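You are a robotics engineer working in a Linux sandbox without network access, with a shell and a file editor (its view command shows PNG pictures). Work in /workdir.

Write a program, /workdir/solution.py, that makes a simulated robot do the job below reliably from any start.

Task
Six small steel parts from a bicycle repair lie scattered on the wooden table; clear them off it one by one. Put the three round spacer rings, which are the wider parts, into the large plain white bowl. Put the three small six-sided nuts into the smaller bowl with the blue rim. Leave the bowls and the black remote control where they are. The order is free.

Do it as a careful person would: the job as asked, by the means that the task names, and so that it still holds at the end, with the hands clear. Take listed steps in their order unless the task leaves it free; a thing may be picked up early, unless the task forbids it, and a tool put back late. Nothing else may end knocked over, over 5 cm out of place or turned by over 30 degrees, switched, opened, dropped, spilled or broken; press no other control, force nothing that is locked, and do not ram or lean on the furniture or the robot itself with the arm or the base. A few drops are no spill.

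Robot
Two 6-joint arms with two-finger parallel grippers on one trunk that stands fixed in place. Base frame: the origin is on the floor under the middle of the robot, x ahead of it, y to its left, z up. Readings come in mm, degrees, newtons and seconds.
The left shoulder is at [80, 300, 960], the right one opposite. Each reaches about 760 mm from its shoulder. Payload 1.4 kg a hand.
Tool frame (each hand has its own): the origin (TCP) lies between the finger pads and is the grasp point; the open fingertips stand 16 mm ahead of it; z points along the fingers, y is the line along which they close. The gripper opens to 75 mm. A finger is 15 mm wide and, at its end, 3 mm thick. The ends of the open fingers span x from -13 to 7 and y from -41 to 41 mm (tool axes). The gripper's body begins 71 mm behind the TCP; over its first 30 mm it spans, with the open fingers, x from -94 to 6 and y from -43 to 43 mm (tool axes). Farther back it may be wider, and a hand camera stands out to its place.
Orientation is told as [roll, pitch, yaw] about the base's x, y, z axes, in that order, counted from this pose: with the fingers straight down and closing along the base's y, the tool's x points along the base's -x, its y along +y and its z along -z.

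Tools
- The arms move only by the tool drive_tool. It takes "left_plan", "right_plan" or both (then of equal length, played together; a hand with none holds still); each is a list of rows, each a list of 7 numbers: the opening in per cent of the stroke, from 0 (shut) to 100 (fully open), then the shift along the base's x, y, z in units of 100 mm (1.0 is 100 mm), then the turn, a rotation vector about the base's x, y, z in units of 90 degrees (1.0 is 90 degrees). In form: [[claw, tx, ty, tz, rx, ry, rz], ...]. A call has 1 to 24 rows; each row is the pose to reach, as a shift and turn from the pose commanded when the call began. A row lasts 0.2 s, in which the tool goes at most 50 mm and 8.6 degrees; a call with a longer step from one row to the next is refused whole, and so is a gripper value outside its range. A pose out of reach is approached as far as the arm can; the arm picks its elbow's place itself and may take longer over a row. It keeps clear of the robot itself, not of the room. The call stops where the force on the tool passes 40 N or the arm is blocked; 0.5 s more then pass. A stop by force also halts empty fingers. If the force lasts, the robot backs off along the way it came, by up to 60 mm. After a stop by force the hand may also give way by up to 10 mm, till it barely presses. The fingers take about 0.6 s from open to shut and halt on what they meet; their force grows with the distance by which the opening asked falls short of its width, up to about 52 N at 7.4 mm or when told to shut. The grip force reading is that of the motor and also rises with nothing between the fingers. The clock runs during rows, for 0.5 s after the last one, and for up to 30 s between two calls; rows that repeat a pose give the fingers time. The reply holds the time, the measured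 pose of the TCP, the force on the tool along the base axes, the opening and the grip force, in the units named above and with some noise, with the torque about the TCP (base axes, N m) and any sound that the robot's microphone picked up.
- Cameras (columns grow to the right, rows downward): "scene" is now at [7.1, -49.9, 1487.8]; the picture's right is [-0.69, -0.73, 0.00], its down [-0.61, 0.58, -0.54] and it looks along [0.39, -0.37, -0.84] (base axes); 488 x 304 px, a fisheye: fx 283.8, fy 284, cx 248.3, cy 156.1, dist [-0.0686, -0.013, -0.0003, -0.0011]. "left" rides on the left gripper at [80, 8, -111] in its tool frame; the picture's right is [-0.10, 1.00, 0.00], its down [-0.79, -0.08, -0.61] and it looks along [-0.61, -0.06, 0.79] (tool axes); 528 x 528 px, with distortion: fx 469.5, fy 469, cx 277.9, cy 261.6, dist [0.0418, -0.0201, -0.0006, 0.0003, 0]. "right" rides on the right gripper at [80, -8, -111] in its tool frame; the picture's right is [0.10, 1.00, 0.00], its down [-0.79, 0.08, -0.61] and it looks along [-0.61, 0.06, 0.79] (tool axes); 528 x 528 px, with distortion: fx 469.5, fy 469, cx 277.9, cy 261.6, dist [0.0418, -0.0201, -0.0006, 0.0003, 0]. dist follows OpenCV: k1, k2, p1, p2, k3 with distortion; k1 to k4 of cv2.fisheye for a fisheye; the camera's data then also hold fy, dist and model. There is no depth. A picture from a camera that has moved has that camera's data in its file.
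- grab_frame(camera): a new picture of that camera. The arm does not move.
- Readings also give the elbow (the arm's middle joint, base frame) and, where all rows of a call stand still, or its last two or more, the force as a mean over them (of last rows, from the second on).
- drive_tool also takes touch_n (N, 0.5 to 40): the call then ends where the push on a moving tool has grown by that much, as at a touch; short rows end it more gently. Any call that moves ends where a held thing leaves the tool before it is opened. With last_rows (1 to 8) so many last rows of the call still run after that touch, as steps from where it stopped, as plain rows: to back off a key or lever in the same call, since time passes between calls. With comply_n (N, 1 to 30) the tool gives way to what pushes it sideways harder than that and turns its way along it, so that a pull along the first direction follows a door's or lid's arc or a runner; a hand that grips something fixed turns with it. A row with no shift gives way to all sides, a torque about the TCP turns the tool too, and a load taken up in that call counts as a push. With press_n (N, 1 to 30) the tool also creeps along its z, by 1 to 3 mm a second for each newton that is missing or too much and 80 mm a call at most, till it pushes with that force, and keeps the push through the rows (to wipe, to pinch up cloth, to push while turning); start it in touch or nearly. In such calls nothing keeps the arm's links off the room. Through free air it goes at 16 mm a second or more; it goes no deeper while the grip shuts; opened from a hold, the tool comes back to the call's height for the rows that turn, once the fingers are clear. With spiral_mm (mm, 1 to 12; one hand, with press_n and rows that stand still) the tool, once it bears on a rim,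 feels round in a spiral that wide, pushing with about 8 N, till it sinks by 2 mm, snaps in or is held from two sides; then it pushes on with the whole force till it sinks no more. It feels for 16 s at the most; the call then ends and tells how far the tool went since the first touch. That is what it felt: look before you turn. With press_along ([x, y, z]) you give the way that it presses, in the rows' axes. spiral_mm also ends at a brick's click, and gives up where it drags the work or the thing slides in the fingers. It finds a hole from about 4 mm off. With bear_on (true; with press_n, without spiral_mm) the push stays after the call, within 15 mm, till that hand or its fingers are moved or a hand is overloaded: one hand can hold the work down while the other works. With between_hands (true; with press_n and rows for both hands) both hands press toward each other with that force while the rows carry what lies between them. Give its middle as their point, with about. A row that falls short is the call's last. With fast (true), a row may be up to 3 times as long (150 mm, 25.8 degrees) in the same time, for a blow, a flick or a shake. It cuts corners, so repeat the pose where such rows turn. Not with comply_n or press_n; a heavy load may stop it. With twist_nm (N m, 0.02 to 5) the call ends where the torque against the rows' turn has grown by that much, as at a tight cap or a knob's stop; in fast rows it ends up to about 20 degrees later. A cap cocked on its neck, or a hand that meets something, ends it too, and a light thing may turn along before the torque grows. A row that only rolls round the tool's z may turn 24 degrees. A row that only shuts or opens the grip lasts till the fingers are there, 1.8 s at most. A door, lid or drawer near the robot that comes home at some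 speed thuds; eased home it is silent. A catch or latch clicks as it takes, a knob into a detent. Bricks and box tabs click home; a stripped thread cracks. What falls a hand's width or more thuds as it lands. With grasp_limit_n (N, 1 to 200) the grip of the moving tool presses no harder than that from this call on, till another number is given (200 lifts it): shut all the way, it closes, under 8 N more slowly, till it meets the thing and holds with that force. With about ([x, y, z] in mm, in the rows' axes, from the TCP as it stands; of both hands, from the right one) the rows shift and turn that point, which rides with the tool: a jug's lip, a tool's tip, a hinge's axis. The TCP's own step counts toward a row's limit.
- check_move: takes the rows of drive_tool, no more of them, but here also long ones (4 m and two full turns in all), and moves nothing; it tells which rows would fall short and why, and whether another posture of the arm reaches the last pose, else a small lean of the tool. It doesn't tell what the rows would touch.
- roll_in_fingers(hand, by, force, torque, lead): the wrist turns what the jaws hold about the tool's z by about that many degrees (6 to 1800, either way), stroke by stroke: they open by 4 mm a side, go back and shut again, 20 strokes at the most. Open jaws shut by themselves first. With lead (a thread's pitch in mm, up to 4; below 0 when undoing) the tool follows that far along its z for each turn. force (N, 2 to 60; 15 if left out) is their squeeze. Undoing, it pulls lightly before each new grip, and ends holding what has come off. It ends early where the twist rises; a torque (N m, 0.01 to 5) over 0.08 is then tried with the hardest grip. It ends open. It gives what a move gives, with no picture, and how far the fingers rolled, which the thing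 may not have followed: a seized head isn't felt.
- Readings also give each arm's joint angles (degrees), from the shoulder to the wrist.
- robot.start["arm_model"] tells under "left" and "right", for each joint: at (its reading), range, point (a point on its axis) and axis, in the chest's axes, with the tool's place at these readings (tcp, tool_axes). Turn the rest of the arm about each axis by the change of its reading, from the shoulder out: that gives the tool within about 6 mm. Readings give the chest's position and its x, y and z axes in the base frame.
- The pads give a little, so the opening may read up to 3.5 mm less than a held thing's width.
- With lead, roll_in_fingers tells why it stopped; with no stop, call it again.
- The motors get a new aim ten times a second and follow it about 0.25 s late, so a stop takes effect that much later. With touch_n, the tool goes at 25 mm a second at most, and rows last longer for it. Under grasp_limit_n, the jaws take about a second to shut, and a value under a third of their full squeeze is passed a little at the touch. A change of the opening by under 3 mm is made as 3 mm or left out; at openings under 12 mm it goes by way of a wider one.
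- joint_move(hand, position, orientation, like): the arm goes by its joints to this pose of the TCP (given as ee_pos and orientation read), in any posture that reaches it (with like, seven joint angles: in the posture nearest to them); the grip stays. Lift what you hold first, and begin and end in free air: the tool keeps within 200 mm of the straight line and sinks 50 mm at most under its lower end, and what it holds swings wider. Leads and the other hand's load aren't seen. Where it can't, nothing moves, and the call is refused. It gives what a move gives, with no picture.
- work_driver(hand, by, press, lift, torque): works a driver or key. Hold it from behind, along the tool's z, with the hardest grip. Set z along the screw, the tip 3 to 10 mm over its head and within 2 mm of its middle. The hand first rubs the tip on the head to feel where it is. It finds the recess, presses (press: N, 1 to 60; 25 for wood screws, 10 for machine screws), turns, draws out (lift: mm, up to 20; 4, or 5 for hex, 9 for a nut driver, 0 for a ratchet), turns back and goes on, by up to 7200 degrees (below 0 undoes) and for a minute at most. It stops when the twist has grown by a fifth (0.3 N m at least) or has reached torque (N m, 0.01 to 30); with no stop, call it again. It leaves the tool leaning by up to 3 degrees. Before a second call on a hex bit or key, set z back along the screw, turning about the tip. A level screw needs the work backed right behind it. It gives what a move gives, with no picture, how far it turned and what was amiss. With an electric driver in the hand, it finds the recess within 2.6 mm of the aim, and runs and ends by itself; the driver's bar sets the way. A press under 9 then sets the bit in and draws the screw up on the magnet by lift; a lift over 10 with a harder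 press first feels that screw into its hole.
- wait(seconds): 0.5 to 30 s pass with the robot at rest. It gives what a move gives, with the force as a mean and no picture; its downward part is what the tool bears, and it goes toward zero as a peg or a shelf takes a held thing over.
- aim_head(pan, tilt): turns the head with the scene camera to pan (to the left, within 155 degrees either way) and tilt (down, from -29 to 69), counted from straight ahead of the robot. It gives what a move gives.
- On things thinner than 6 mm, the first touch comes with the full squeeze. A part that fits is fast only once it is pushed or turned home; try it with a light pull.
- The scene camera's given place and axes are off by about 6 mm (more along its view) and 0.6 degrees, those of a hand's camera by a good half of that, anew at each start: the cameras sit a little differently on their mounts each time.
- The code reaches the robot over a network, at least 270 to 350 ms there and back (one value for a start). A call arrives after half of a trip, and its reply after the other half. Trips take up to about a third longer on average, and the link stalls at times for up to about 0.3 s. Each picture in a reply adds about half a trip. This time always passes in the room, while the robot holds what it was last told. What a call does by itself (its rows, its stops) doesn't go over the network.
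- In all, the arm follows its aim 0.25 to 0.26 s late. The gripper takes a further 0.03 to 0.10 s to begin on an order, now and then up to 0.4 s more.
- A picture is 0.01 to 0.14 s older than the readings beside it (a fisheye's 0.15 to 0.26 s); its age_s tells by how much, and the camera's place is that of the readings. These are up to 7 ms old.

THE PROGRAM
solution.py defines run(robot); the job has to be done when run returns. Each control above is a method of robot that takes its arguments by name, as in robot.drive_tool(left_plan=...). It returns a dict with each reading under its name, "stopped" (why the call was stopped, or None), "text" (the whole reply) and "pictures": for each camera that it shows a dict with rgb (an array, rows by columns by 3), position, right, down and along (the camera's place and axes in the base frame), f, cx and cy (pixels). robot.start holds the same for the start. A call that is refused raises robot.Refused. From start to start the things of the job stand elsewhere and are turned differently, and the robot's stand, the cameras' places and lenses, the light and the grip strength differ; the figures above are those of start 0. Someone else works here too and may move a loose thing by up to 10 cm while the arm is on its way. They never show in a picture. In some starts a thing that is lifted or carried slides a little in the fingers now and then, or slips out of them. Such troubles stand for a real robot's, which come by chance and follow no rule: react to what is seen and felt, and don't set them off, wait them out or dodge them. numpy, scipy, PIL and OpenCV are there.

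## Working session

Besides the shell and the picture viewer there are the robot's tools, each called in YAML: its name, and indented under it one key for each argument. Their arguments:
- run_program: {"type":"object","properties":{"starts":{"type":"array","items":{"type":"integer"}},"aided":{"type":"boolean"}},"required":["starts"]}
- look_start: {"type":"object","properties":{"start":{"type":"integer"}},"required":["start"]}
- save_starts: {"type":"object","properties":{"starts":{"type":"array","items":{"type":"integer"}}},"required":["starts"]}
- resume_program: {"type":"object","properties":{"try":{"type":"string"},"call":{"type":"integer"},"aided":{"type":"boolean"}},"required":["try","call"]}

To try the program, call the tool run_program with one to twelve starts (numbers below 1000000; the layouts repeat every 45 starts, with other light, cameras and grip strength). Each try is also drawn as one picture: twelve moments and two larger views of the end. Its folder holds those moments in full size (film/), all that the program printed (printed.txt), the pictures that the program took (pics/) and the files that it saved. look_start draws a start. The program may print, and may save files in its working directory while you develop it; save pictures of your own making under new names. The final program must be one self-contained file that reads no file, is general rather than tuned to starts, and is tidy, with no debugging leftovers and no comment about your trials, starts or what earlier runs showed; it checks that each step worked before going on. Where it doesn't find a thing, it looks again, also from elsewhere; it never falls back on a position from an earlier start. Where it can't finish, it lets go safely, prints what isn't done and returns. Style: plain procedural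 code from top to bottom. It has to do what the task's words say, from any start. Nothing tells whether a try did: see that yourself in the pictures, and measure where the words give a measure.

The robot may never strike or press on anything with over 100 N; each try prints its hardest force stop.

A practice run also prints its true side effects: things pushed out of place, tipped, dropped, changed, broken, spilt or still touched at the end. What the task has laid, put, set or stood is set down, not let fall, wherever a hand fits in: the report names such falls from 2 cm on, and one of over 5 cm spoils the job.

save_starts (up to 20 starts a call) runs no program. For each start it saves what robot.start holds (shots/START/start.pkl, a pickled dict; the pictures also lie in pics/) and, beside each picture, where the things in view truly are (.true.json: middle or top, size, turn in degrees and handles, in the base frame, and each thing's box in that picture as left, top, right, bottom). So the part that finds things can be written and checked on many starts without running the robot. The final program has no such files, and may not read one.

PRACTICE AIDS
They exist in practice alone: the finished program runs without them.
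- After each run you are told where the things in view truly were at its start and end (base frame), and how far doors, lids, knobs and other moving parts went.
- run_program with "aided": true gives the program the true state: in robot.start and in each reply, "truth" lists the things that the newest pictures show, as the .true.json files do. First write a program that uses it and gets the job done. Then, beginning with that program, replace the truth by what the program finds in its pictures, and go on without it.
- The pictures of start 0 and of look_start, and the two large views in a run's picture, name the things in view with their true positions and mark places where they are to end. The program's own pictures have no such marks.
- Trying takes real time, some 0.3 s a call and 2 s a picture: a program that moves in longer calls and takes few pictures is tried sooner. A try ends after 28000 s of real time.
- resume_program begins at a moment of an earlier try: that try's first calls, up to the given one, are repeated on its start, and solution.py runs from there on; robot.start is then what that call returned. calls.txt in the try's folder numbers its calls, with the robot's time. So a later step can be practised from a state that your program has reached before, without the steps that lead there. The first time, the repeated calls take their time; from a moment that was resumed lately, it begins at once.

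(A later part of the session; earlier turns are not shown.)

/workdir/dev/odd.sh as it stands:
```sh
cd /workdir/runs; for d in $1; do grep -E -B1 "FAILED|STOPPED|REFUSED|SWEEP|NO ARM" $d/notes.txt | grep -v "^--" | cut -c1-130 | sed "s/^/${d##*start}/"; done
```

```bash
cd /workdir; cat dev/src/50_move.py dev/src/60_plan.py
```

```text
# ---------------------------------------------------------------- moving

TRAVEL_HEIGHT = TABLE + 150  # a move by the joints may sink 50 mm and still clears the bowls
GRIP_FORCE = 20.0  # ample for these light parts, which a harder grip can squeeze out


def move(world, arm, goal, control, **arguments):
    """Calls a control that takes an arm to these joint angles. False if it is refused or stopped."""
    try:
        reply = control(**arguments)
    except world.robot.Refused:
        return False
    arm.joints = joints_read(arm, *read_pose(reply, arm.side), np.array(reply[arm.side + "_joint angles"])[JOINTS])
    arm.width = reply[arm.side + "_width"]
    arm.command = arm.joints if reply["stopped"] else goal
    return not reply["stopped"]


def rest(world, arm):
    """Waits for the hand, which swings for a moment after a move."""
    move(world, arm, arm.command, world.robot.wait, seconds=0.8)


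def drive_rows(world, arm, joints):
    """Commands postures, one a row, with the arm's present opening."""
    start, start_axes = chain(arm, arm.command)[:2]
    places, axes = chain(arm, joints)[:2]
    rows = np.column_stack([np.full(len(joints), 100 * arm.opening / STROKE),
                            (places - start) / 100, turn_vector(axes @ start_axes.T) / 90])
    return move(world, arm, joints[-1], world.robot.drive_tool, grasp_limit_n=GRIP_FORCE,
                **{arm.side + "_plan": rows.tolist()})


def drive(world, arm, path):
    """Follows a path of postures, starting and ending gently. False if the robot stopped it."""
    false_alarms = 0
    while len(path):
        path = np.vstack([arm.command, path])
        marks = np.r_[0, np.cumsum(np.maximum(np.abs(np.diff(path, axis=0)).max(1) / 6, 1))]
        span = marks[-1] / np.ceil(marks[-1] / 16)
        time = np.linspace(0, 1, max(int(np.ceil(1.5 * span)), 4) + 1)[1:]
        steps = span * time ** 2 * (3 - 2 * time)
        if drive_rows(world, arm, np.column_stack([np.interp(steps, marks, angles) for angles in path.T])):
            path = path[marks > span + 1e-6]
        elif false_alarms < 3 and arm.joints[ELBOW] < BENT - 5 and arm.width > 10:
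            false_alarms += 1
            path = path[min(length(chain(arm, path)[0] - chain(arm, arm.joints)[0]).argmin() + 1, len(path) - 1):]
        else:
            return False
    return True


def set_opening(world, arm, opening):
    arm.opening = opening
    return drive_rows(world, arm, arm.command[None])


def glide(world, arm, poses, step=30.0, elbow=BENT):
    """Takes the tool along straight lines through true poses, or as near them as it gets."""
    start, start_axes = true_pose(arm, arm.command)
    path = [arm.command]
    for place, axes in poses:
        swing = turn_vector(axes @ start_axes.T)
        count = int(max(length(place - start) / step, length(swing) / 6)) + 1
        share = np.arange(1, count + 1)[:, None] / count
        line = start + share * (place - start), turn(share * swing) @ start_axes
        path.extend(joints_for(arm, *line, path[-1], elbow)[0])
        start, start_axes = place, axes
    return drive(world, arm, path[1:])


def settle(world, arm, place, axes):
    """Takes up the joints' friction, which leaves each short of its aim."""
    goal = joints_for(arm, place, axes, arm.joints, STRETCHED)[0]
    for _ in range(3):
        if length(place - true_pose(arm, arm.joints)[0]) < 1.8:
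            break
        missing, lag = goal - arm.joints, arm.command - arm.joints
        lead = np.where(lag * missing > 0, np.minimum(np.abs(lag), 1.6), np.minimum(np.abs(lag) / 2, 0.4))
        if not drive(world, arm, [np.where(np.abs(missing) > 0.05, goal + np.sign(missing) * lead, arm.command)]):
            break


def rise(world, arm, height):
    place, axes = true_pose(arm, arm.command)
    if place[2] < height - 5 or arm.width < arm.opening - 5:
        glide(world, arm, [(at_height(place[:2], max(height, place[2])), axes)])


def swing_to(world, arm, joints):
    """Goes up, then by the joints to a posture high over the table."""
    for other in world.arms:
        if other is not arm and not np.array_equal(joints, PARKED):
            park(world, other)
    rise(world, arm, TRAVEL_HEIGHT)
    place, axes = chain(arm, joints)[:2]
    orientation = Rotation.from_matrix(axes @ FINGERS_DOWN).as_euler("xyz", degrees=True)
    return move(world, arm, joints, world.robot.joint_move, hand=arm.side, position=place.tolist(),
                orientation=orientation.tolist(), like=np.insert(joints, 2, 0).tolist())


def park(world, arm):
    return np.array_equal(arm.command, PARKED) or swing_to(world, arm, PARKED)


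# ---------------------------------------------------------------- planning

LET_GO = 8.0  # how much wider than a part the fingers open to release it
SHELF = 162.0  # how far ahead the shelf that carries the arms reaches, at the height of a low hand's camera
HIGHEST_RELEASE = 60.0  # of a part's middle over the table; from there it falls just under 50 mm into a bowl


def hand_points(arm, opening):
    """Points on the underside of fingers, gripper body, camera and wrist, in the tool's axes."""
    points = []
    for back in range(0, 70, 4):
        web = np.interp(back, [0, 16, 26, 36, 46, 54], [-4, -16, -27, -42, -64, -92])
        outer = opening / 2 + 3 + 0.3 * back
        points += [(x, side * outer, TIP[2] - back)
                   for x in np.linspace(web, TIP[0], 3 + int(-web / 8)) for side in (-1, 1)]
    across = np.linspace(-1, 1, 11) * max(43, opening / 2 + 26)
    points += [(x, y, -54) for x in np.linspace(-94, 6, 11) for y in across]
    points += [(6, y, z) for z in (-64, -74, -84) for y in across]
    points += [(x, arm.camera_place[1] + y, z) for z, farthest in ((-104, 88), (-146, 111))
               for x in np.linspace(6, farthest, 11) for y in (-15, 0, 15)]
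    points += [(0, y, z) for y in (-35, 0, 35) for z in range(-140, -220, -12)]
    return np.array(points)


def part_points(kind, grasp_axes):
    """Points on a held part, in the tool's axes, with its middle first."""
    edge = RADIUS[kind] * direction(np.arange(0, 360, 30))
    level = np.vstack([[0, 0, HEIGHT[kind] / 2], at_height(edge, 0.0), at_height(edge, HEIGHT[kind])])
    return (level - grip_place(np.zeros(2), grasp_axes) + [0, 0, TABLE]) @ grasp_axes


def grip_place(spot, axes):
    """The tool's place with the pads at a spot and the fingertips on the table."""
    return at_height(spot - (axes @ PAD)[..., :2], TABLE - (axes @ TIP)[..., 2])


def relief(world, without=None):
    """Height of the things over the table, for each cell of the map."""
    heights = np.where(world.remote, REMOTE_HEIGHT, 0.0)
    for thing in known_bowls(world) + on_table(world, *PARTS):
        radii, tops = PROFILE[thing.kind]
        filling = max([HEIGHT[kind] for kind in world.delivered if BOWL_FOR[kind] == thing.kind], default=0)
        if thing is not without:
            tops = np.maximum(tops, tops[0] + filling)
            heights = np.maximum(heights, np.interp(length(CELLS - thing.place), radii, tops, right=0))
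    return heights.astype(np.float32)


def lowest_height(heights, margin, xy, axes, points):
    """How low the tool may come straight down, keeping a margin from the things."""
    widened = cv2.dilate(heights, disc(margin))
    widened += 0.5 * margin * (widened > 0)
    turned = points @ axes.swapaxes(-1, -2)
    return TABLE + (map_value(widened, turned[..., :2] + xy[..., None, :]) - turned[..., 2]).max(-1)


def posture_cost(joints):
    """The arms avoid a stretched elbow, and swinging out into the unknown room beside the table."""
    return np.maximum(BENT + 8 - joints[:, ELBOW], 0) + np.maximum(PARKED[0] - joints[:, 0], 0)


def shelf_cost(arm, place, axes):
    """A low hand keeps its camera in front of the robot's shelf, which would block it and its view."""
    return 2 * np.maximum(SHELF + 45 - (place + axes @ arm.camera_place)[:, 0], 0)


def plan_view(arm, spot, height=0.0, aside=0.0, lean=0.0, distance=300.0):
    """A posture from which the hand camera sees a spot, in the part of the picture that the fingers leave free."""
    swing, tilt, farther = combinations(range(-45, 46, 15), range(-10, 51, 5), (0, 40, 80, 130))
    axes = tool_axes(heading_to(arm, spot) + swing, tilt)
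    line = axes @ arm.camera_axes @ [0, -0.31, 0.95]
    place = at_height(spot, TABLE + height) - (distance + farther)[:, None] * line - axes @ arm.camera_place
    joints, miss = joints_for(arm, place, axes)
    cost = np.abs(tilt - lean) + np.abs(swing - aside) / 2 + farther / 5 + posture_cost(joints)
    cost[(miss > 1) | (place[:, 2] < TRAVEL_HEIGHT) | (reach_to(arm, place[:, :2]) < 170)] = np.inf
    best = cost.argmin()
    return Record(cost=cost[best], arm=arm, joints=joints[best], place=place[best], axes=axes[best])


def plan_grasp(world, arm, part):
    """The best way to take a part: within reach, clear of its neighbours, a nut by its flats, not as tried before."""
    swing, tilt = combinations(range(-90, 91, 5), [*range(0, 45, 5), *range(44, 55, 2)])
    heading = heading_to(arm, part.place) + swing
    axes = tool_axes(heading, tilt)
    place = grip_place(part.place, axes)
    joints, miss = joints_for(arm, place, axes, elbow=STRETCHED)
    cost = np.abs(tilt - 12) / 2 + np.abs(swing) / 8 + posture_cost(joints) + shelf_cost(arm, place, axes)
    cost += np.where(miss > 3, np.inf, 20 * miss)
    for tried in world.tried:
        if length(tried.spot - part.place) < 15:
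            cost += np.maximum(25 - length(turn_vector(axes @ tried.axes.T)), 0)
    if part.kind == "nut":
        cost += np.abs((heading - part.yaw) % 60 - 30) / 4
    heights, best = relief(world, without=part), Record(cost=np.inf)
    for margin, spare, penalty in ((10, 24, 0), (6, 18, 12), (4, 12, 30), (2, 8, 60)):
        opening = WIDTH[part.kind] + spare
        free = lowest_height(heights, margin, place[:, :2], axes, hand_points(arm, opening)) < place[:, 2] + 0.5
        total = np.where(free, cost + penalty, np.inf)
        if total.min() < best.cost:
            index = total.argmin()
            best = Record(cost=total[index], spot=part.place, axes=axes[index], ahead=direction(heading[index]),
                          opening=opening)
    return best


def plan_release(world, arm, kind, grasp_axes, middle, spread, wish=0.0):
    """The pose within reach that brings a held part lowest, within some spread around a place."""
    held = part_points(kind, grasp_axes)
    points = np.vstack([held, hand_points(arm, WIDTH[kind] + LET_GO)])
    best = Record(cost=np.inf, over_table=np.inf)
    wide = 5, range(-45, 46, 15), [*range(0, 48, 4), *range(48, 72, 2)], np.linspace(-spread, spread, 7)
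    fine = 2, (-15, 0, 15), range(56, 71), np.linspace(-spread, spread, 13)  # close over a far bowl's rim
    for margin, swings, tilts, ticks in (wide, fine):
        swing, tilt, *shift = combinations(swings, tilts, ticks, ticks)
        shift = np.stack(shift, -1)
        swing, tilt, shift = (values[length(shift) < 1.06 * spread] for values in (swing, tilt, shift))
        axes = tool_axes(heading_to(arm, middle) + swing, tilt)
        xy = middle + shift - (axes @ held[0])[:, :2]
        place = at_height(xy, lowest_height(relief(world), margin, xy, axes, points))
        over_table = place[:, 2] + (axes @ held[0])[:, 2] - TABLE
        joints, miss = joints_for(arm, place, axes, elbow=STRETCHED)
        cost = over_table + np.abs(tilt - 12) / 20 + np.abs(swing) / 30 + length(shift - wish) / 4
        cost += posture_cost(joints) / 3 + shelf_cost(arm, place, axes) + 2 * np.maximum(over_table - 42, 0)
        cost[(miss > 0.3) | (over_table > HIGHEST_RELEASE - 3)] = np.inf
        if cost.min() < best.cost:
            index = cost.argmin()
            best = Record(cost=cost[index], place=place[index], axes=axes[index], tilt=tilt[index],
                          over_table=over_table[index])
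        if best.over_table < HIGHEST_RELEASE - 12:
            break
    return best


def plan_drop_off(world, arm, kind, grasp_axes):
    """The release of a part in its bowl; each part of a kind gets its own third of the floor."""
    bowl = bowl_for(world, kind)
    beside = RADIUS[kind] * direction(120.0 * world.delivered.count(kind))
    return plan_release(world, arm, kind, grasp_axes, bowl.place, RADIUS[bowl.kind] - RADIUS[kind] - 14, beside)


def meeting_spot(world):
    """A free piece of table that both arms reach."""
    free = cv2.erode((world.table & (relief(world) == 0)).astype(np.uint8), disc(70), borderValue=0) > 0
    farther = np.maximum(*(reach_to(arm, CELLS) for arm in world.arms))
    return CELLS.reshape(-1, 2)[np.where(free, farther, np.inf).argmin()]


def plan_route(world, arm, kind, start, end):
    """Corners of a way between two places that does not lead over the wrong bowl."""
    way = end - start
    aside = direction(bearing(way) + 90)
    for bowl in known_bowls(world):
        share = (bowl.place - start) @ way / (way @ way + 1e-9)
        berth = RADIUS[bowl.kind] + 50
        if bowl.kind != BOWL_FOR[kind] and 0 < share < 1 and abs((bowl.place - start) @ aside) < berth - 10:
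            corners = [bowl.place + berth * aside, bowl.place - berth * aside]
            corners = [corner for corner in corners if reach_to(arm, corner) < reach_to(arm, end) + 30]
            corners.sort(key=lambda corner: length(corner - start) + length(end - corner))
            return [start, *corners[:1], end]
    return [start, end]


def bowl_for(world, kind):
    """The bowl for a kind of part, where it was last seen."""
    return next((thing for thing in world.things[::-1] if thing.kind == BOWL_FOR[kind]), None)


def known_bowls(world):
    return [bowl for bowl in (bowl_for(world, kind) for kind in PARTS) if bowl is not None]
```

```bash
cd /workdir; cat dev/src/70_job.py; cat dev/logproxy.py
```

```text
# ---------------------------------------------------------------- looking around

def look_at(world, arms, spot, **wishes):
    """Looks at a spot with whichever of these arms sees it best, in each round from another side."""
    wishes.setdefault("aside", (0, 30, -30)[world.round % 3])
    plan = min((plan_view(arm, spot, **wishes) for arm in arms), key=lambda plan: plan.cost)
    return np.isfinite(plan.cost) and swing_to(world, plan.arm, plan.joints) and look(world, plan.arm)


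def overview(world):
    """Spots at which the head camera sees something, with the arms out of its way."""
    for tilt in (55, 45, 62):
        world.robot.aim_head(pan=0, tilt=tilt)
        for arm in world.arms:
            park(world, arm)
        world.robot.wait(seconds=0.5)
        view = make_view(world.robot.grab_frame(camera="scene")["pictures"]["scene"])
        ground = map_table(world, view)
        if ground.any():
            return odd_spots(view, ground)
    return []


def grid_spots(world):
    """A coarse grid over the table, as far as it is within reach."""
    return [spot for spot in CELLS[30::60, 40::80].swapaxes(0, 1).reshape(-1, 2)
            if is_table(world, spot) and min(reach_to(arm, spot) for arm in world.arms) < 720]


def first_views(world, arm, spots):
    """Looks at the nearest parts from several sides, so that the calibration can begin."""
    wishes = [dict(aside=-30, distance=340), dict(aside=30), dict(lean=25)]
    for group in (spots, grid_spots(world)):
        for spot in sorted(group, key=lambda spot: reach_to(arm, spot)):
            before = -1
            while before < arm.views < FIRST_VIEWS:
                before = arm.views
                look_at(world, [arm], spot, **wishes[arm.views])


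def inspect(world, spots):
    """Looks closely at each spot that no known thing accounts for, then at and around the bowls with both arms."""
    for spot in spots:
        if not any(length(spot - thing.place) < RADIUS[thing.kind] + 25 for thing in on_table(world, *BOWLS, *PARTS)):
            look_at(world, world.arms, spot, height=20)
    for arm in world.arms:
        for bowl in known_bowls(world):
            if world.delivered or arm.side not in bowl.seen_by:
                look_at(world, [arm], bowl.place, height=HEIGHT[bowl.kind])


def sweep(world):
    """Searches the table within reach with the hand cameras, beginning behind the bowls."""
    spots = [bowl.place + (RADIUS[bowl.kind] + 40) * direction(bearing(bowl.place) + swing)
             for bowl in known_bowls(world) for swing in (-50, 50)]
    for spot in spots + grid_spots(world):
        if all_found(world):
            break
        look_at(world, world.arms, spot, distance=360)


def all_found(world):
    return all(on_table(world, BOWL_FOR[kind]) and
               len(on_table(world, kind)) + world.delivered.count(kind) >= PARTS_OF_A_KIND for kind in PARTS)


# ---------------------------------------------------------------- moving one part

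def holds(arm, kind):
    return arm.opening == 0 and WIDTH[kind] - 9 < arm.width < WIDTH[kind] + 2


def let_go(world, arm, kind):
    """Opens the fingers a little wider than a part. True once they are clear of it."""
    for _ in range(3):
        set_opening(world, arm, WIDTH[kind] + LET_GO)
        if arm.width > WIDTH[kind] + 2:
            return True
    return False


def pick(world, arm, part):
    """Comes down on a part in stages, looking at each. Returns the grasp if the part is held."""
    grasp = plan_grasp(world, arm, part)
    if not np.isfinite(grasp.cost):
        return None
    world.tried.append(grasp)
    arm.opening = grasp.opening
    for heights, step, elbow in (((100, 55), 35, BENT), ((14,), 15, STRETCHED)):
        poses = [(grip_place(part.place, grasp.axes) + [0, 0, height], grasp.axes) for height in heights]
        arrived = glide(world, arm, poses, step, elbow)
        look(world, arm)
        if not (arrived and part.present):
            return None
    goal = grip_place(part.place - grasp.ahead, grasp.axes)  # the fingertips skid a little as they land
    glide(world, arm, [(goal, grasp.axes)], 6, STRETCHED)
    for slack, highest in ((2.0, 1.5), (2.5, 2.5), (3.0, 4.0), (4.0, 5.5)):
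        settle(world, arm, goal - [0, 0, 1.5], grasp.axes)
        look(world, arm)
        if not part.present:
            return None
        place, axes = true_pose(arm, arm.joints)
        hover = (place + axes @ TIP)[2] - TABLE
        # Where the table is higher than reckoned, the part also lies nearer along its line of sight.
        goal = grip_place(part.place - np.clip(hover, 0, 3) * grasp.ahead, grasp.axes)
        missing = length((goal - place)[:2])
        if missing < slack and hover < highest:
            set_opening(world, arm, 0.0)
            return grasp if holds(arm, part.kind) else None
        if missing > 4:  # too far to slide on the table
            glide(world, arm, [(goal + [0, 0, 14], grasp.axes)], 6, STRETCHED)
            glide(world, arm, [(goal, grasp.axes)], 6, STRETCHED)
    return None


def carry(world, arm, kind, grasp, goal):
    """Takes a held part to a pose, or as low over it as is safe. False if it is lost on the way."""
    start, start_axes = true_pose(arm, arm.command)
    corners = np.array(plan_route(world, arm, kind, start[:2], goal.place[:2]))
    marks = np.r_[0, np.cumsum(length(np.diff(corners, axis=0)) + 1e-6)]
    swing = turn_vector(goal.axes @ start_axes.T)
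    share = np.linspace(0, 1, int(max(marks[-1] / 28, length(swing) / 5.5)) + 2)
    xy = np.column_stack([np.interp(share * marks[-1], marks, values) for values in corners.T])
    axes = turn(np.outer(share, swing)) @ start_axes
    points = np.vstack([part_points(kind, grasp.axes), hand_points(arm, WIDTH[kind])])
    heights = np.full(len(share), lowest_height(relief(world), 24, xy, axes, points).max() + 16)
    heights = np.maximum(heights, start[2] + share * (goal.place[2] - start[2]))
    return glide(world, arm, zip(at_height(xy, heights), axes), 35) and holds(arm, kind)


def approach_bowl(world, arm, kind, grasp):
    """Carries a part to its bowl and makes sure where that stands. Returns the release."""
    release = plan_drop_off(world, arm, kind, grasp.axes)
    if not np.isfinite(release.cost):
        return None
    wishes = [dict(distance=260), dict(distance=340, aside=30), dict(distance=380, aside=-30)]
    for wish in wishes if release.tilt > 35 else [None] + wishes:  # a steep hand sees the rim from over the release
        bowl = bowl_for(world, kind)
        goal = plan_view(arm, bowl.place, HEIGHT[bowl.kind], **wish) if wish else release
        if not (np.isfinite(goal.cost) and carry(world, arm, kind, grasp, goal)):
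            return None
        view = look(world, arm)
        if bowl_for(world, kind).seen_in is view:
            release = plan_drop_off(world, arm, kind, grasp.axes)
            if not np.isfinite(release.cost):
                return None
            there = length(release.place[:2] - goal.place[:2]) < 15
            return release if there or carry(world, arm, kind, grasp, release) else None
    return None


def set_down(world, arm, kind, release):
    """Lowers a held part gently and lets go if it has come low enough. True if it was let go there."""
    glide(world, arm, [(at_height(release.place[:2], true_pose(arm, arm.command)[0][2]), release.axes)])
    above = true_pose(arm, arm.command)
    aim, missing = release.place, release.place - above[0]
    for _ in range(4):
        glide(world, arm, [(aim, release.axes)], 1 + length(missing) / 9, STRETCHED)
        rest(world, arm)
        missing = release.place - true_pose(arm, arm.joints)[0]
        if length(missing) < 3 or not holds(arm, kind):
            break
        aim = aim + missing * min(0.85, 12 / length(missing))
    there = holds(arm, kind) and length(missing) < 12 and release.over_table - missing[2] < HIGHEST_RELEASE
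    released = there and let_go(world, arm, kind)
    glide(world, arm, [above], 15, STRETCHED)
    return released


def choose_arm(world, part):
    """The arm that best takes a part: one that also reaches its bowl, else one that can pass it on."""
    grasps = [plan_grasp(world, arm, part) for arm in world.arms]
    axes = [grasp.axes if np.isfinite(grasp.cost) else tool_axes(0.0, 12.0) for grasp in grasps]
    releases = np.array([plan_drop_off(world, arm, part.kind, each).cost for arm, each in zip(world.arms, axes)])
    costs = [grasp.cost for grasp in grasps] + 2 * np.minimum(releases, 200 + releases.min())
    return world.arms[costs.argmin()] if np.isfinite(costs.min()) else None


def bring(world, arm, part, grasp):
    """Puts a held part into its bowl, else on the table for another try. True if it is in the bowl."""
    kind = part.kind
    release = approach_bowl(world, arm, kind, grasp)
    if release and set_down(world, arm, kind, release):
        return True
    if not holds(arm, kind):  # it has slipped out
        return False
    for spot in (meeting_spot(world), part.place, part.place):
        release = plan_release(world, arm, kind, grasp.axes, spot, 3.0)
        if holds(arm, kind) and np.isfinite(release.cost) and carry(world, arm, kind, grasp, release):
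            set_down(world, arm, kind, release)
    return False


def deliver(world, part):
    """One try at a part. True if it is in its bowl."""
    arm = choose_arm(world, part)
    part.tries += 1
    if arm is None:  # out of reach, if it is a part at all
        view = look_at(world, world.arms, part.place)
        part.present &= part.seen_in is view
        return False
    grasp = look_at(world, [arm], part.place) and part.present and pick(world, arm, part)
    part.present &= not grasp
    done = bool(grasp) and bring(world, arm, part, grasp)
    if done:
        world.delivered.append(part.kind)
    if arm.opening == 0:
        let_go(world, arm, part.kind)
    rise(world, arm, TABLE + 100)
    arm.opening = STROKE
    return done


# ---------------------------------------------------------------- the job

def next_part(world):
    parts = [part for part in on_table(world, *PARTS) if part.tries < 3 and len(on_table(world, *BOWLS)) == 2]
    return min(parts, key=lambda part: (part.tries, part.kind, part.place[0]), default=None)


def report(world):
    for kind in PARTS:
        seen = len(on_table(world, kind))
        unseen = max(PARTS_OF_A_KIND - world.delivered.count(kind) - seen, 0)
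        if bowl_for(world, kind) is None:
            print(f"Not done: the {BOWL_FOR[kind]} was not found.")
        if seen or unseen:
            print(f"Not done: of the {kind}s, {seen} still lie on the table and {unseen} could not be found.")
        else:
            print(f"The {kind}s are in the {BOWL_FOR[kind]}.")


def run(robot):
    world = Record(robot=robot, things=[], sightings=[], delivered=[], tried=[], round=0,
                   arms=[make_arm(robot.start, index, side) for index, side in enumerate(("right", "left"))])
    spots = overview(world)
    for arm in world.arms:
        first_views(world, arm, spots)
    tries, sweeps = 20, 2
    while tries:
        inspect(world, spots)
        if next_part(world) is None:
            if all_found(world) or not sweeps:
                break
            sweeps -= 1
            sweep(world)
        while tries and next_part(world) is not None:
            tries -= 1
            if not deliver(world, next_part(world)):
                break
        world.round += 1
        spots = overview(world)
    for arm in world.arms:
        park(world, arm)
    report(world)


# ================= DEV ONLY =================
import pickle, time, traceback
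NOTES = []
PROXY = []
def note(*a):
    NOTES.append('%4d ' % len(PROXY[0].log) + ' '.join(('%.1f' % x if isinstance(x, float) else str(x)) for x in a))
def R2(axes):
    return 'head %.0f tilt %.0f' % (bearing(axes[:, 1]) - 90, np.degrees(np.arccos(min(1, -axes[2, 2]))))
class Proxy:
    def __init__(s, robot):
        s.r = robot; s.start = robot.start; s.Refused = robot.Refused; s.log = []; s.last = robot.start; s.world = None
    def __getattr__(s, name):
        def call(**k):
            if len(s.log) > 1100: raise RuntimeError('too many calls')
            try:
                r = getattr(s.r, name)(**k)
            except s.r.Refused as e:
                note('REFUSED', name, str(e)[:300]); s.log.append(dict(name=name, k=k, refused=str(e))); raise
            if 'clock' in r: s.last = r
            s.log.append(dict(name=name, k=k, r=r, last={a: b for a, b in s.last.items() if a not in ('pictures', 'truth', 'text', 'arm_model')}))
            if r.get('stopped'): note('STOPPED', name, r['stopped'])
            return r
        return call
_look = look
def look(world, arm):
    n = len(world.things); was = [t for t in world.things if t.present]
    view = _look(world, arm)
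    PROXY[0].log[-1]['state'] = dict(errors=arm.errors, things=[(t.kind, t.index, t.place, t.present, t.seen_in is view) for t in world.things], command=arm.command, joints=view.joints)
    note('look', arm.side, 'seen', [t.kind[0] + str(t.index) for t in world.things if t.seen_in is view],
         *['NEW %s%d %s' % (t.kind[0], t.index, t.place) for t in world.things[n:]],
         *['GONE %s%d' % (t.kind[0], t.index) for t in was if not t.present])
    return view
_run = run
def run(robot):
    np.set_printoptions(precision=1, suppress=True, linewidth=200, legacy='1.25')
    p = Proxy(robot); PROXY.append(p); PROXY[0] = p; NOTES.clear(); t = time.process_time()
    try: _run(p)
    except Exception: print(traceback.format_exc())
    finally:
        note('cpu', time.process_time() - t)
        pickle.dump((robot.start, p.log), open('log.pkl', 'wb')); open('notes.txt', 'w').write('\n'.join(NOTES) + '\n')

def PEEK(arm, kind):
    p = PROXY[0]
    if 'truth' not in p.start or true_pose(arm, arm.joints)[0][2] < TABLE + 28: return ''
    tr = p.r.grab_frame(camera=arm.side).get('truth', [])
    place, axes = true_pose(arm, arm.joints); pad = place + axes @ PAD
    c = [np.array(t['centre']) for t in tr if t['name'] in ('stem spacer', 'axle nut')]
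    return 'pad %s true %s' % (pad, min(c, key=lambda c: length(c - pad))) if c else ''

_pick = pick
def pick(world, arm, part):
    g = _pick(world, arm, part)
    note('pick', arm.side, part.kind, part.index, part.place, 'OK' if g else 'FAILED', 'present', part.present, 'width', arm.width, 'elbow', arm.joints[2],
         *(['cost', g.cost, 'open', g.opening, R2(g.axes)] if g else []))
    return g
_set_down = set_down
def set_down(world, arm, kind, release):
    r = _set_down(world, arm, kind, release)
    note('release', 'OK' if r else 'FAILED', release.over_table, R2(release.axes), release.place)
    return r
_bring = bring
def bring(world, arm, part, grasp):
    r = _bring(world, arm, part, grasp)
    if not r: note('BRING FAILED', part.kind, 'width', arm.width, true_pose(arm, arm.joints)[0])
    return r
_sweep = sweep
def sweep(world):
    note('SWEEP'); _sweep(world)
_overview = overview
def overview(world):
    s = _overview(world); note('overview', [x.tolist() for x in s]); return s
_choose_arm = choose_arm
def choose_arm(world, part):
    a = _choose_arm(world, part)
    if a is None: note('NO ARM', part.kind, part.index, part.place)
    return a
```

run_program:
  starts: [2048,2049,2050,2051,2053,2055,2056,2057,2058,2059,2060,2063]

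```text
start 2048: the program ran to its end; ended at 463 s after 246 calls; force stops 0; side effects: none; picture: runs/029_start2048/film.png
truly, at the start (base frame, mm): stem spacer middle [432.0, 251.0, 765.0], turned -26.0 degrees; cereal bowl middle [675.0, 101.0, 796.0], turned 24.0 degrees; stem spacer middle [461.0, 107.0, 765.0], turned -65.0 degrees; stem spacer middle [499.0, 31.0, 765.0], turned 7.0 degrees; axle nut middle [501.0, -279.0, 764.0], turned -59.0 degrees; prep bowl middle [568.0, -87.0, 786.0], turned -74.0 degrees; axle nut middle [451.0, -162.0, 764.0], turned -156.0 degrees; axle nut middle [397.0, -165.0, 764.0], turned 114.0 degrees
truly, at the end (base frame, mm): cereal bowl middle [675.0, 101.0, 796.0], turned 24.0 degrees; stem spacer middle [665.0, 100.0, 782.0], turned 23.0 degrees; axle nut middle [558.0, -94.0, 771.0], turned -93.0 degrees; prep bowl middle [568.0, -87.0, 786.0], turned -74.0 degrees; axle nut middle [562.0, -76.0, 777.0], turned -165.0 degrees; axle nut middle [579.0, -87.0, 771.0], turned 100.0 degrees
truly, parts that move: remote power button slides from 0 (shut) to 4 (open) mm: -0 at the start, -0 to -0 on the way, -0 at the end; remote channel button slides from 0 (shut) to 4 (open) mm: -0 at the start, -0 to -0 on the way, -0 at the end
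The rings are in the white bowl.
The nuts are in the blue bowl.

start 2049: the program ran to its end; ended at 447 s after 228 calls; force stops 0; side effects: none; picture: runs/029_start2049/film.png
truly, at the start (base frame, mm): stem spacer middle [612.0, 227.0, 765.0], turned -57.0 degrees; cereal bowl middle [653.0, 78.0, 796.0], turned 65.0 degrees; stem spacer middle [421.0, 20.0, 765.0], turned 46.0 degrees; stem spacer middle [446.0, -73.0, 765.0], turned 165.0 degrees; axle nut middle [594.0, -218.0, 764.0], turned -133.0 degrees; prep bowl middle [660.0, -123.0, 786.0], turned 24.0 degrees; axle nut middle [406.0, -203.0, 764.0], turned -1.0 degrees; axle nut middle [495.0, -312.0, 764.0], turned 88.0 degrees
truly, at the end (base frame, mm): stem spacer middle [649.0, 51.0, 777.0], turned -88.0 degrees; cereal bowl middle [653.0, 74.0, 796.0], turned 60.0 degrees; stem spacer middle [644.0, 82.0, 772.0], turned -168.0 degrees; axle nut middle [665.0, -124.0, 779.0], turned -140.0 degrees; prep bowl middle [660.0, -123.0, 786.0], turned 24.0 degrees
truly, parts that move: remote power button slides from 0 (shut) to 4 (open) mm: -0 at the start, -0 to -0 on the way, -0 at the end; remote channel button slides from 0 (shut) to 4 (open) mm: -0 at the start, -0 to -0 on the way, -0 at the end
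The rings are in the white bowl.
The nuts are in the blue bowl.

start 2050: the program ran to its end; ended at 571 s after 292 calls; force stops 0; side effects: stem spacer was let fall 2 cm into its place; stem spacer was let fall 4 cm into its place; axle nut was let fall 3 cm into its place; axle nut was let fall 3 cm into its place; picture: runs/029_start2050/film.png
truly, at the start (base frame, mm): stem spacer middle [678.0, 195.0, 765.0], turned -106.0 degrees; cereal bowl middle [765.0, 69.0, 796.0], turned -8.0 degrees; stem spacer middle [629.0, 119.0, 765.0], turned -62.0 degrees; stem spacer middle [590.0, -22.0, 765.0], turned 13.0 degrees; axle nut middle [763.0, -321.0, 764.0], turned 146.0 degrees; prep bowl middle [815.0, -202.0, 786.0], turned -54.0 degrees; axle nut middle [635.0, -244.0, 764.0], turned 63.0 degrees
truly, at the end (base frame, mm): stem spacer middle [753.0, 73.0, 782.0], turned -104.0 degrees; cereal bowl middle [765.0, 68.0, 796.0], turned -9.0 degrees; stem spacer middle [786.0, 74.0, 777.0], turned -49.0 degrees; prep bowl middle [814.0, -203.0, 786.0], turned -54.0 degrees
truly, parts that move: remote power button slides from 0 (shut) to 4 (open) mm: -0 at the start, -0 to -0 on the way, -0 at the end; remote channel button slides from 0 (shut) to 4 (open) mm: -0 at the start, -0 to -0 on the way, -0 at the end
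The rings are in the white bowl.
The nuts are in the blue bowl.

start 2051: the program ran to its end; ended at 497 s after 263 calls; force stops 0; side effects: none; picture: runs/029_start2051/film.png
truly, at the start (base frame, mm): stem spacer middle [485.0, 370.0, 765.0], turned 119.0 degrees; cereal bowl middle [615.0, 147.0, 796.0], turned -14.0 degrees; stem spacer middle [492.0, 227.0, 765.0], turned -83.0 degrees; stem spacer middle [414.0, -47.0, 765.0], turned 35.0 degrees; axle nut middle [567.0, -189.0, 764.0], turned -52.0 degrees; prep bowl middle [703.0, -60.0, 786.0], turned 30.0 degrees; axle nut middle [487.0, -162.0, 764.0], turned 76.0 degrees
truly, at the end (base frame, mm): stem spacer middle [595.0, 165.0, 778.0], turned 80.0 degrees; cereal bowl middle [613.0, 148.0, 796.0], turned -14.0 degrees; stem spacer middle [600.0, 131.0, 778.0], turned -77.0 degrees; prep bowl middle [703.0, -60.0, 786.0], turned 31.0 degrees; axle nut middle [722.0, -54.0, 779.0], turned -2.0 degrees
truly, parts that move: remote power button slides from 0 (shut) to 4 (open) mm: -0 at the start, -0 to -0 on the way, -0 at the end; remote channel button slides from 0 (shut) to 4 (open) mm: -0 at the start, -0 to -0 on the way, -0 at the end
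The rings are in the white bowl.
The nuts are in the blue bowl.

start 2053: the program ran to its end; ended at 478 s after 250 calls; force stops 0; side effects: none; picture: runs/029_start2053/film.png
truly, at the start (base frame, mm): stem spacer middle [640.0, 278.0, 765.0], turned 178.0 degrees; cereal bowl middle [675.0, 125.0, 796.0], turned -81.0 degrees; stem spacer middle [423.0, 153.0, 765.0], turned 175.0 degrees; stem spacer middle [403.0, 31.0, 765.0], turned -38.0 degrees; axle nut middle [460.0, -135.0, 764.0], turned -62.0 degrees; prep bowl middle [678.0, -90.0, 786.0], turned 123.0 degrees; axle nut middle [440.0, -21.0, 764.0], turned -118.0 degrees; axle nut middle [416.0, -90.0, 764.0], turned 20.0 degrees
truly, at the end (base frame, mm): stem spacer middle [676.0, 107.0, 782.0], turned 149.0 degrees; cereal bowl middle [675.0, 125.0, 796.0], turned -81.0 degrees; axle nut middle [679.0, -100.0, 776.0], turned -121.0 degrees; prep bowl middle [678.0, -91.0, 786.0], turned 122.0 degrees; axle nut middle [689.0, -75.0, 775.0], turned -151.0 degrees; axle nut middle [693.0, -92.0, 771.0], turned -31.0 degrees
truly, parts that move: remote channel button slides from 0 (shut) to 4 (open) mm: -0 at the start, -0 to -0 on the way, -0 at the end; remote power button slides from 0 (shut) to 4 (open) mm: -0 at the start, -0 to -0 on the way, -0 at the end
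The rings are in the white bowl.
The nuts are in the blue bowl.

start 2055: the program ran to its end; ended at 473 s after 248 calls; force stops 0; side effects: none; picture: runs/029_start2055/film.png
truly, at the start (base frame, mm): stem spacer middle [430.0, -41.0, 765.0], turned -24.0 degrees; cereal bowl middle [602.0, -82.0, 796.0], turned -179.0 degrees; stem spacer middle [465.0, -215.0, 765.0], turned -162.0 degrees; stem spacer middle [410.0, -331.0, 765.0], turned 174.0 degrees; prep bowl middle [642.0, -322.0, 786.0], turned -160.0 degrees; axle nut middle [428.0, -274.0, 764.0], turned -32.0 degrees; axle nut middle [437.0, -411.0, 764.0], turned -83.0 degrees
truly, at the end (base frame, mm): stem spacer middle [601.0, -60.0, 777.0], turned -45.0 degrees; cereal bowl middle [602.0, -82.0, 796.0], turned -179.0 degrees; stem spacer middle [587.0, -97.0, 777.0], turned -143.0 degrees; stem spacer middle [617.0, -84.0, 772.0], turned -159.0 degrees; prep bowl middle [642.0, -323.0, 786.0], turned -161.0 degrees
truly, parts that move: remote power button slides from 0 (shut) to 4 (open) mm: -0 at the start, -0 to -0 on the way, -0 at the end; remote channel button slides from 0 (shut) to 4 (open) mm: -0 at the start, -0 to -0 on the way, -0 at the end
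The rings are in the white bowl.
The nuts are in the blue bowl.

start 2056: the program ran to its end; ended at 492 s after 245 calls; force stops 0; side effects: axle nut was let fall 2 cm into its place; picture: runs/029_start2056/film.png
truly, at the start (base frame, mm): stem spacer middle [502.0, 215.0, 765.0], turned 2.0 degrees; cereal bowl middle [685.0, 184.0, 796.0], turned -65.0 degrees; stem spacer middle [525.0, 8.0, 765.0], turned 0.0 degrees; stem spacer middle [424.0, 38.0, 765.0], turned -11.0 degrees; prep bowl middle [726.0, -87.0, 786.0], turned -123.0 degrees; axle nut middle [421.0, -160.0, 764.0], turned 140.0 degrees; axle nut middle [447.0, -104.0, 764.0], turned -141.0 degrees
truly, at the end (base frame, mm): stem spacer middle [686.0, 200.0, 777.0], turned 6.0 degrees; cereal bowl middle [685.0, 184.0, 796.0], turned -65.0 degrees; stem spacer middle [687.0, 162.0, 778.0], turned 7.0 degrees; axle nut middle [742.0, -87.0, 777.0], turned 132.0 degrees; prep bowl middle [726.0, -87.0, 786.0], turned -123.0 degrees; axle nut middle [720.0, -101.0, 771.0], turned -155.0 degrees
truly, parts that move: remote power button slides from 0 (shut) to 4 (open) mm: -0 at the start, -0 to -0 on the way, -0 at the end; remote channel button slides from 0 (shut) to 4 (open) mm: -0 at the start, -0 to -0 on the way, -0 at the end
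The rings are in the white bowl.
The nuts are in the blue bowl.

start 2057: the program ran to its end; ended at 473 s after 257 calls; force stops 0; side effects: none; picture: runs/029_start2057/film.png
truly, at the start (base frame, mm): stem spacer middle [666.0, 246.0, 765.0], turned -48.0 degrees; cereal bowl middle [719.0, 128.0, 796.0], turned 91.0 degrees; stem spacer middle [452.0, 224.0, 765.0], turned 119.0 degrees; stem spacer middle [554.0, 10.0, 765.0], turned 122.0 degrees; axle nut middle [683.0, -159.0, 764.0], turned -10.0 degrees; prep bowl middle [641.0, -70.0, 786.0], turned 180.0 degrees; axle nut middle [552.0, -116.0, 764.0], turned 161.0 degrees
truly, at the end (base frame, mm): stem spacer middle [734.0, 131.0, 782.0], turned -31.0 degrees; cereal bowl middle [719.0, 128.0, 796.0], turned 91.0 degrees; axle nut middle [638.0, -71.0, 779.0], turned -26.0 degrees; prep bowl middle [640.0, -70.0, 786.0], turned -180.0 degrees
truly, parts that move: remote power button slides from 0 (shut) to 4 (open) mm: -0 at the start, -0 to -0 on the way, -0 at the end; remote channel button slides from 0 (shut) to 4 (open) mm: -0 at the start, -0 to -0 on the way, -0 at the end
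The rings are in the white bowl.
The nuts are in the blue bowl.

start 2058: the program ran to its end; ended at 448 s after 237 calls; force stops 0; side effects: none; picture: runs/029_start2058/film.png
truly, at the start (base frame, mm): stem spacer middle [478.0, 271.0, 765.0], turned 1.0 degrees; cereal bowl middle [704.0, 259.0, 796.0], turned 98.0 degrees; stem spacer middle [479.0, 104.0, 765.0], turned 120.0 degrees; stem spacer middle [499.0, 29.0, 765.0], turned 73.0 degrees; axle nut middle [627.0, -175.0, 764.0], turned -92.0 degrees; prep bowl middle [645.0, -47.0, 786.0], turned -44.0 degrees; axle nut middle [533.0, -20.0, 764.0], turned 4.0 degrees; axle nut middle [455.0, -21.0, 764.0], turned 25.0 degrees
truly, at the end (base frame, mm): cereal bowl middle [704.0, 259.0, 796.0], turned 97.0 degrees; axle nut middle [629.0, -54.0, 775.0], turned -73.0 degrees; prep bowl middle [645.0, -47.0, 786.0], turned -44.0 degrees; axle nut middle [643.0, -46.0, 775.0], turned -15.0 degrees; axle nut middle [661.0, -41.0, 771.0], turned -8.0 degrees
truly, parts that move: remote power button slides from 0 (shut) to 4 (open) mm: -0 at the start, -0 to -0 on the way, -0 at the end; remote channel button slides from 0 (shut) to 4 (open) mm: -0 at the start, -0 to -0 on the way, -0 at the end
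The rings are in the white bowl.
The nuts are in the blue bowl.

start 2059: the program ran to its end; ended at 484 s after 259 calls; force stops 0; side effects: none; picture: runs/029_start2059/film.png
truly, at the start (base frame, mm): stem spacer middle [622.0, 229.0, 765.0], turned 8.0 degrees; cereal bowl middle [699.0, 65.0, 796.0], turned -84.0 degrees; stem spacer middle [440.0, -4.0, 765.0], turned -145.0 degrees; stem spacer middle [534.0, 79.0, 765.0], turned 82.0 degrees; axle nut middle [647.0, -267.0, 764.0], turned -156.0 degrees; prep bowl middle [680.0, -161.0, 786.0], turned 3.0 degrees; axle nut middle [504.0, -62.0, 764.0], turned -117.0 degrees; axle nut middle [527.0, -273.0, 764.0], turned 57.0 degrees
truly, at the end (base frame, mm): cereal bowl middle [699.0, 65.0, 796.0], turned -84.0 degrees; stem spacer middle [716.0, 63.0, 772.0], turned -158.0 degrees; axle nut middle [677.0, -163.0, 779.0], turned -142.0 degrees; prep bowl middle [680.0, -161.0, 786.0], turned 3.0 degrees; axle nut middle [696.0, -164.0, 771.0], turned -161.0 degrees
truly, parts that move: remote channel button slides from 0 (shut) to 4 (open) mm: -0 at the start, -0 to -0 on the way, -0 at the end; remote power button slides from 0 (shut) to 4 (open) mm: -0 at the start, -0 to -0 on the way, -0 at the end
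The rings are in the white bowl.
The nuts are in the blue bowl.

start 2060: the program ran to its end; ended at 430 s after 225 calls; force stops 0; side effects: none; picture: runs/029_start2060/film.png
truly, at the start (base frame, mm): stem spacer middle [537.0, 361.0, 765.0], turned 118.0 degrees; cereal bowl middle [607.0, 202.0, 796.0], turned 179.0 degrees; stem spacer middle [445.0, 212.0, 765.0], turned -145.0 degrees; stem spacer middle [455.0, 95.0, 765.0], turned 123.0 degrees; axle nut middle [610.0, -152.0, 764.0], turned 30.0 degrees; prep bowl middle [646.0, -17.0, 786.0], turned 89.0 degrees; axle nut middle [565.0, 88.0, 764.0], turned -62.0 degrees; axle nut middle [506.0, -3.0, 764.0], turned -144.0 degrees
truly, at the end (base frame, mm): stem spacer middle [592.0, 187.0, 778.0], turned 119.0 degrees; cereal bowl middle [607.0, 202.0, 796.0], turned 179.0 degrees; stem spacer middle [627.0, 201.0, 772.0], turned -131.0 degrees; stem spacer middle [592.0, 214.0, 772.0], turned 136.0 degrees; axle nut middle [641.0, -15.0, 775.0], turned 74.0 degrees; prep bowl middle [646.0, -17.0, 786.0], turned 90.0 degrees; axle nut middle [662.0, -2.0, 779.0], turned -66.0 degrees; axle nut middle [660.0, -9.0, 771.0], turned -121.0 degrees
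truly, parts that move: remote channel button slides from 0 (shut) to 4 (open) mm: -0 at the start, -0 to -0 on the way, -0 at the end; remote power button slides from 0 (shut) to 4 (open) mm: -0 at the start, -0 to -0 on the way, -0 at the end
The rings are in the white bowl.
The nuts are in the blue bowl.

start 2063: the program ran to its end; ended at 496 s after 246 calls; force stops 0; side effects: none; picture: runs/029_start2063/film.png
truly, at the start (base frame, mm): stem spacer middle [556.0, 93.0, 765.0], turned -16.0 degrees; cereal bowl middle [601.0, -124.0, 796.0], turned -122.0 degrees; stem spacer middle [430.0, -44.0, 765.0], turned -154.0 degrees; stem spacer middle [538.0, -265.0, 765.0], turned 73.0 degrees; prep bowl middle [706.0, -373.0, 786.0], turned -125.0 degrees; axle nut middle [484.0, -371.0, 764.0], turned -117.0 degrees
truly, at the end (base frame, mm): stem spacer middle [595.0, -137.0, 778.0], turned -40.0 degrees; cereal bowl middle [601.0, -124.0, 796.0], turned -122.0 degrees; stem spacer middle [615.0, -121.0, 772.0], turned -162.0 degrees; stem spacer middle [590.0, -105.0, 777.0], turned 77.0 degrees; prep bowl middle [706.0, -373.0, 786.0], turned -124.0 degrees
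truly, parts that move: remote power button slides from 0 (shut) to 4 (open) mm: -0 at the start, -0 to -0 on the way, -0 at the end; remote channel button slides from 0 (shut) to 4 (open) mm: -0 at the start, -0 to -0 on the way, -0 at the end
The rings are in the white bowl.
The nuts are in the blue bowl.
```

```bash
cd /workdir/dev; sh odd.sh "029_*"; cat t_end.py; python3 t_end.py "029_*"; ls ../runs/029_start2048 ../runs/029_start2048/film
```

```text
2048 148 look left seen ['r8'] NEW r8 [435.8  45.9] GONE r5
2048 148 pick left ring 5 [466.3 109.6] FAILED present False width 57.2 elbow 78.0
2050 150 look left seen ['w6']
2050 161 release FAILED 53.9 head -19 tilt 70 [761.3  66.4 820.4]
2050 169 release OK 5.0 head -30 tilt 40 [584.    3.4 776.5]
2050 169 BRING FAILED ring width 41.5 [582.5   5.6 866. ]
2051 163 look left seen ['r8'] NEW r8 [474.2 310.1] GONE r5
2051 163 pick left ring 5 [483.9 368.4] FAILED present False width 57.1 elbow 88.3
2053 102 look right seen [] GONE n1
2053 102 pick right nut 1 [ 460.9 -131.8] FAILED present False width 47.1 elbow 79.5
2056  48 look right seen ['n2'] GONE n1
2056  48 pick right nut 1 [ 423.5 -156.2] FAILED present False width 47.0 elbow 98.5
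2057 135 look left seen [] GONE r2
2057 135 pick left ring 2 [455.5 226.2] FAILED present False width 58.4 elbow 98.0
2058  50 look right seen ['r1', 'n11'] NEW n11 [525.  -48.8] GONE n7
2058  50 pick right nut 7 [456.1 -18.4] FAILED present False width 45.1 elbow 59.1
2059  79 look right seen [] GONE n1
2059  79 pick right nut 1 [ 521.8 -266. ] FAILED present False width 46.2 elbow 73.0
2063 131 pick right ring 3 [417.8 -42.4] OK present True width 29.0 elbow 83.5 cost 1.0 open 58.0 head 36 tilt 10
2063 132 STOPPED drive_tool stopped in row 10 (right hand): the held thing left the tool; the commanded pose is now the measured one
2063 132 BRING FAILED ring width 17.3 [463.3 -67.1 880.9]
import sys,glob
from PIL import Image, ImageDraw
ds=sorted(glob.glob('/workdir/runs/'+sys.argv[1]))
W,H=480,220
sheet=Image.new('RGB',(W*3,H*((len(ds)+2)//3)))
for i,d in enumerate(ds):
    im=Image.open(sorted(glob.glob(d+'/film/*'))[-1]).convert('RGB').crop((140,80,500,245)).resize((W,H),Image.LANCZOS)
    ImageDraw.Draw(im).text((4,4),d.split('/')[-1],fill=(255,0,255))
    sheet.paste(im,((i%3)*W,(i//3)*H))
sheet.save('/workdir/view/end.png')
../runs/029_start2048:
calls.txt
film
film.png
log.pkl
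notes.txt
pics
printed.txt
solution.py

../runs/029_start2048/film:
00_0s.png
01_19s.png
02_44s.png
03_70s.png
04_98s.png
05_125s.png
06_159s.png
07_202s.png
08_255s.png
09_308s.png
10_381s.png
11_463s.png
```

View /workdir/view/end.png

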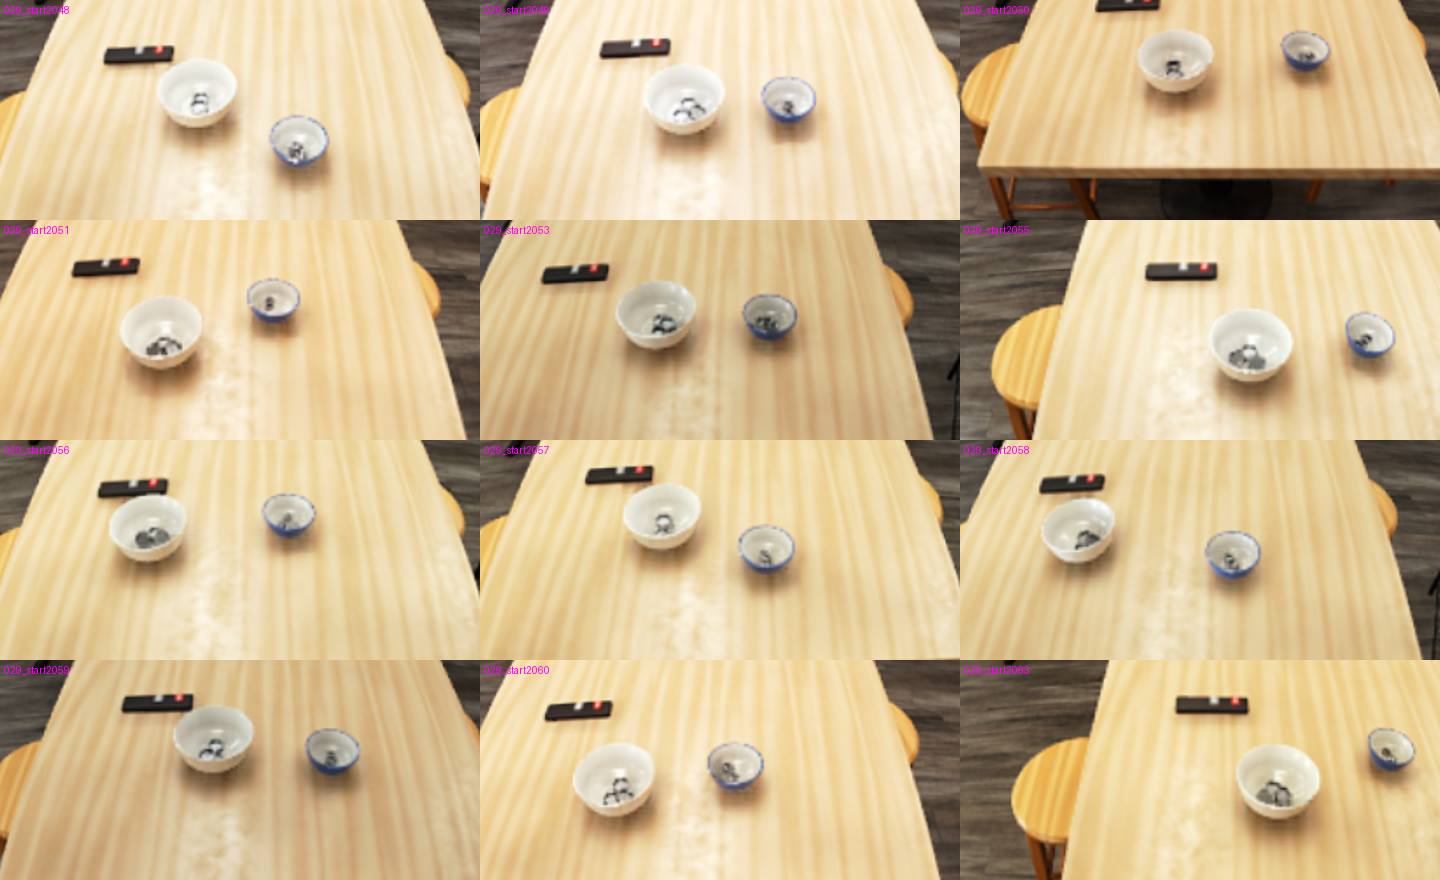

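```bash
cd /workdir/runs; sed -n '/^ 1[4-9][0-9]/p' 029_start2050/notes.txt | cut -c1-170; echo; sed -n '/^ 1[2-7][0-9]/p' 029_start2063/notes.txt | cut -c1-200
```

```text
 141 look left seen ['r4']
 146 look left seen ['r4']
 147 pick left ring 4 [591.8 -26.1] OK present True width 31.8 elbow 57.3 cost 14.0 open 58.0 head -31 tilt 40
 150 look left seen ['w6']
 161 release FAILED 53.9 head -19 tilt 70 [761.3  66.4 820.4]
 169 release OK 5.0 head -30 tilt 40 [584.    3.4 776.5]
 169 BRING FAILED ring width 41.5 [582.5   5.6 866. ]
 174 overview [[610.0, 6.0], [618.0, 116.0], [692.0, 198.0], [710.0, 50.0], [726.0, 112.0], [802.0, -206.0], [880.0, -200.0]]
 177 look right seen ['r3', 'w6', 'r8'] NEW r8 [598.5  -0.5] GONE r5
 181 look left seen ['r3', 'w6', 'r8', 'r9'] NEW r9 [634.8 116.1]
 185 look right seen ['w6']
 188 look right seen ['b7']
 192 look left seen ['w6']
 195 look left seen ['b7']
 198 look left seen ['w6', 'r8', 'r9']

 120 look right seen ['r3', 'r7']
 123 look right seen ['r3', 'r7']
 126 look right seen ['r3', 'r7']
 130 look right seen ['r3']
 131 pick right ring 3 [417.8 -42.4] OK present True width 29.0 elbow 83.5 cost 1.0 open 58.0 head 36 tilt 10
 132 STOPPED drive_tool stopped in row 10 (right hand): the held thing left the tool; the commanded pose is now the measured one
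 132 BRING FAILED ring width 17.3 [463.3 -67.1 880.9]
 138 overview [[428.0, -40.0], [542.0, -122.0], [548.0, -268.0], [572.0, 100.0], [692.0, -374.0], [732.0, -382.0]]
 141 look right seen ['r7', 'r10'] NEW r10 [425.9 -35. ]
 144 look right seen ['w6', 'r7']
 147 look right seen ['b9']
 151 look left seen ['w6', 'b9']
 155 look right seen ['r7', 'r10']
 158 look right seen ['r7', 'r10']
 161 look right seen ['r7', 'r10']
 165 look right seen ['r10']
 166 pick right ring 10 [424.9 -35. ] OK present True width 28.8 elbow 79.8 cost 4.1 open 58.0 head 61 tilt 10
 169 look right seen ['w6']
 176 release OK 19.5 head 18 tilt 24 [ 600.8 -124.7  790.3]
```

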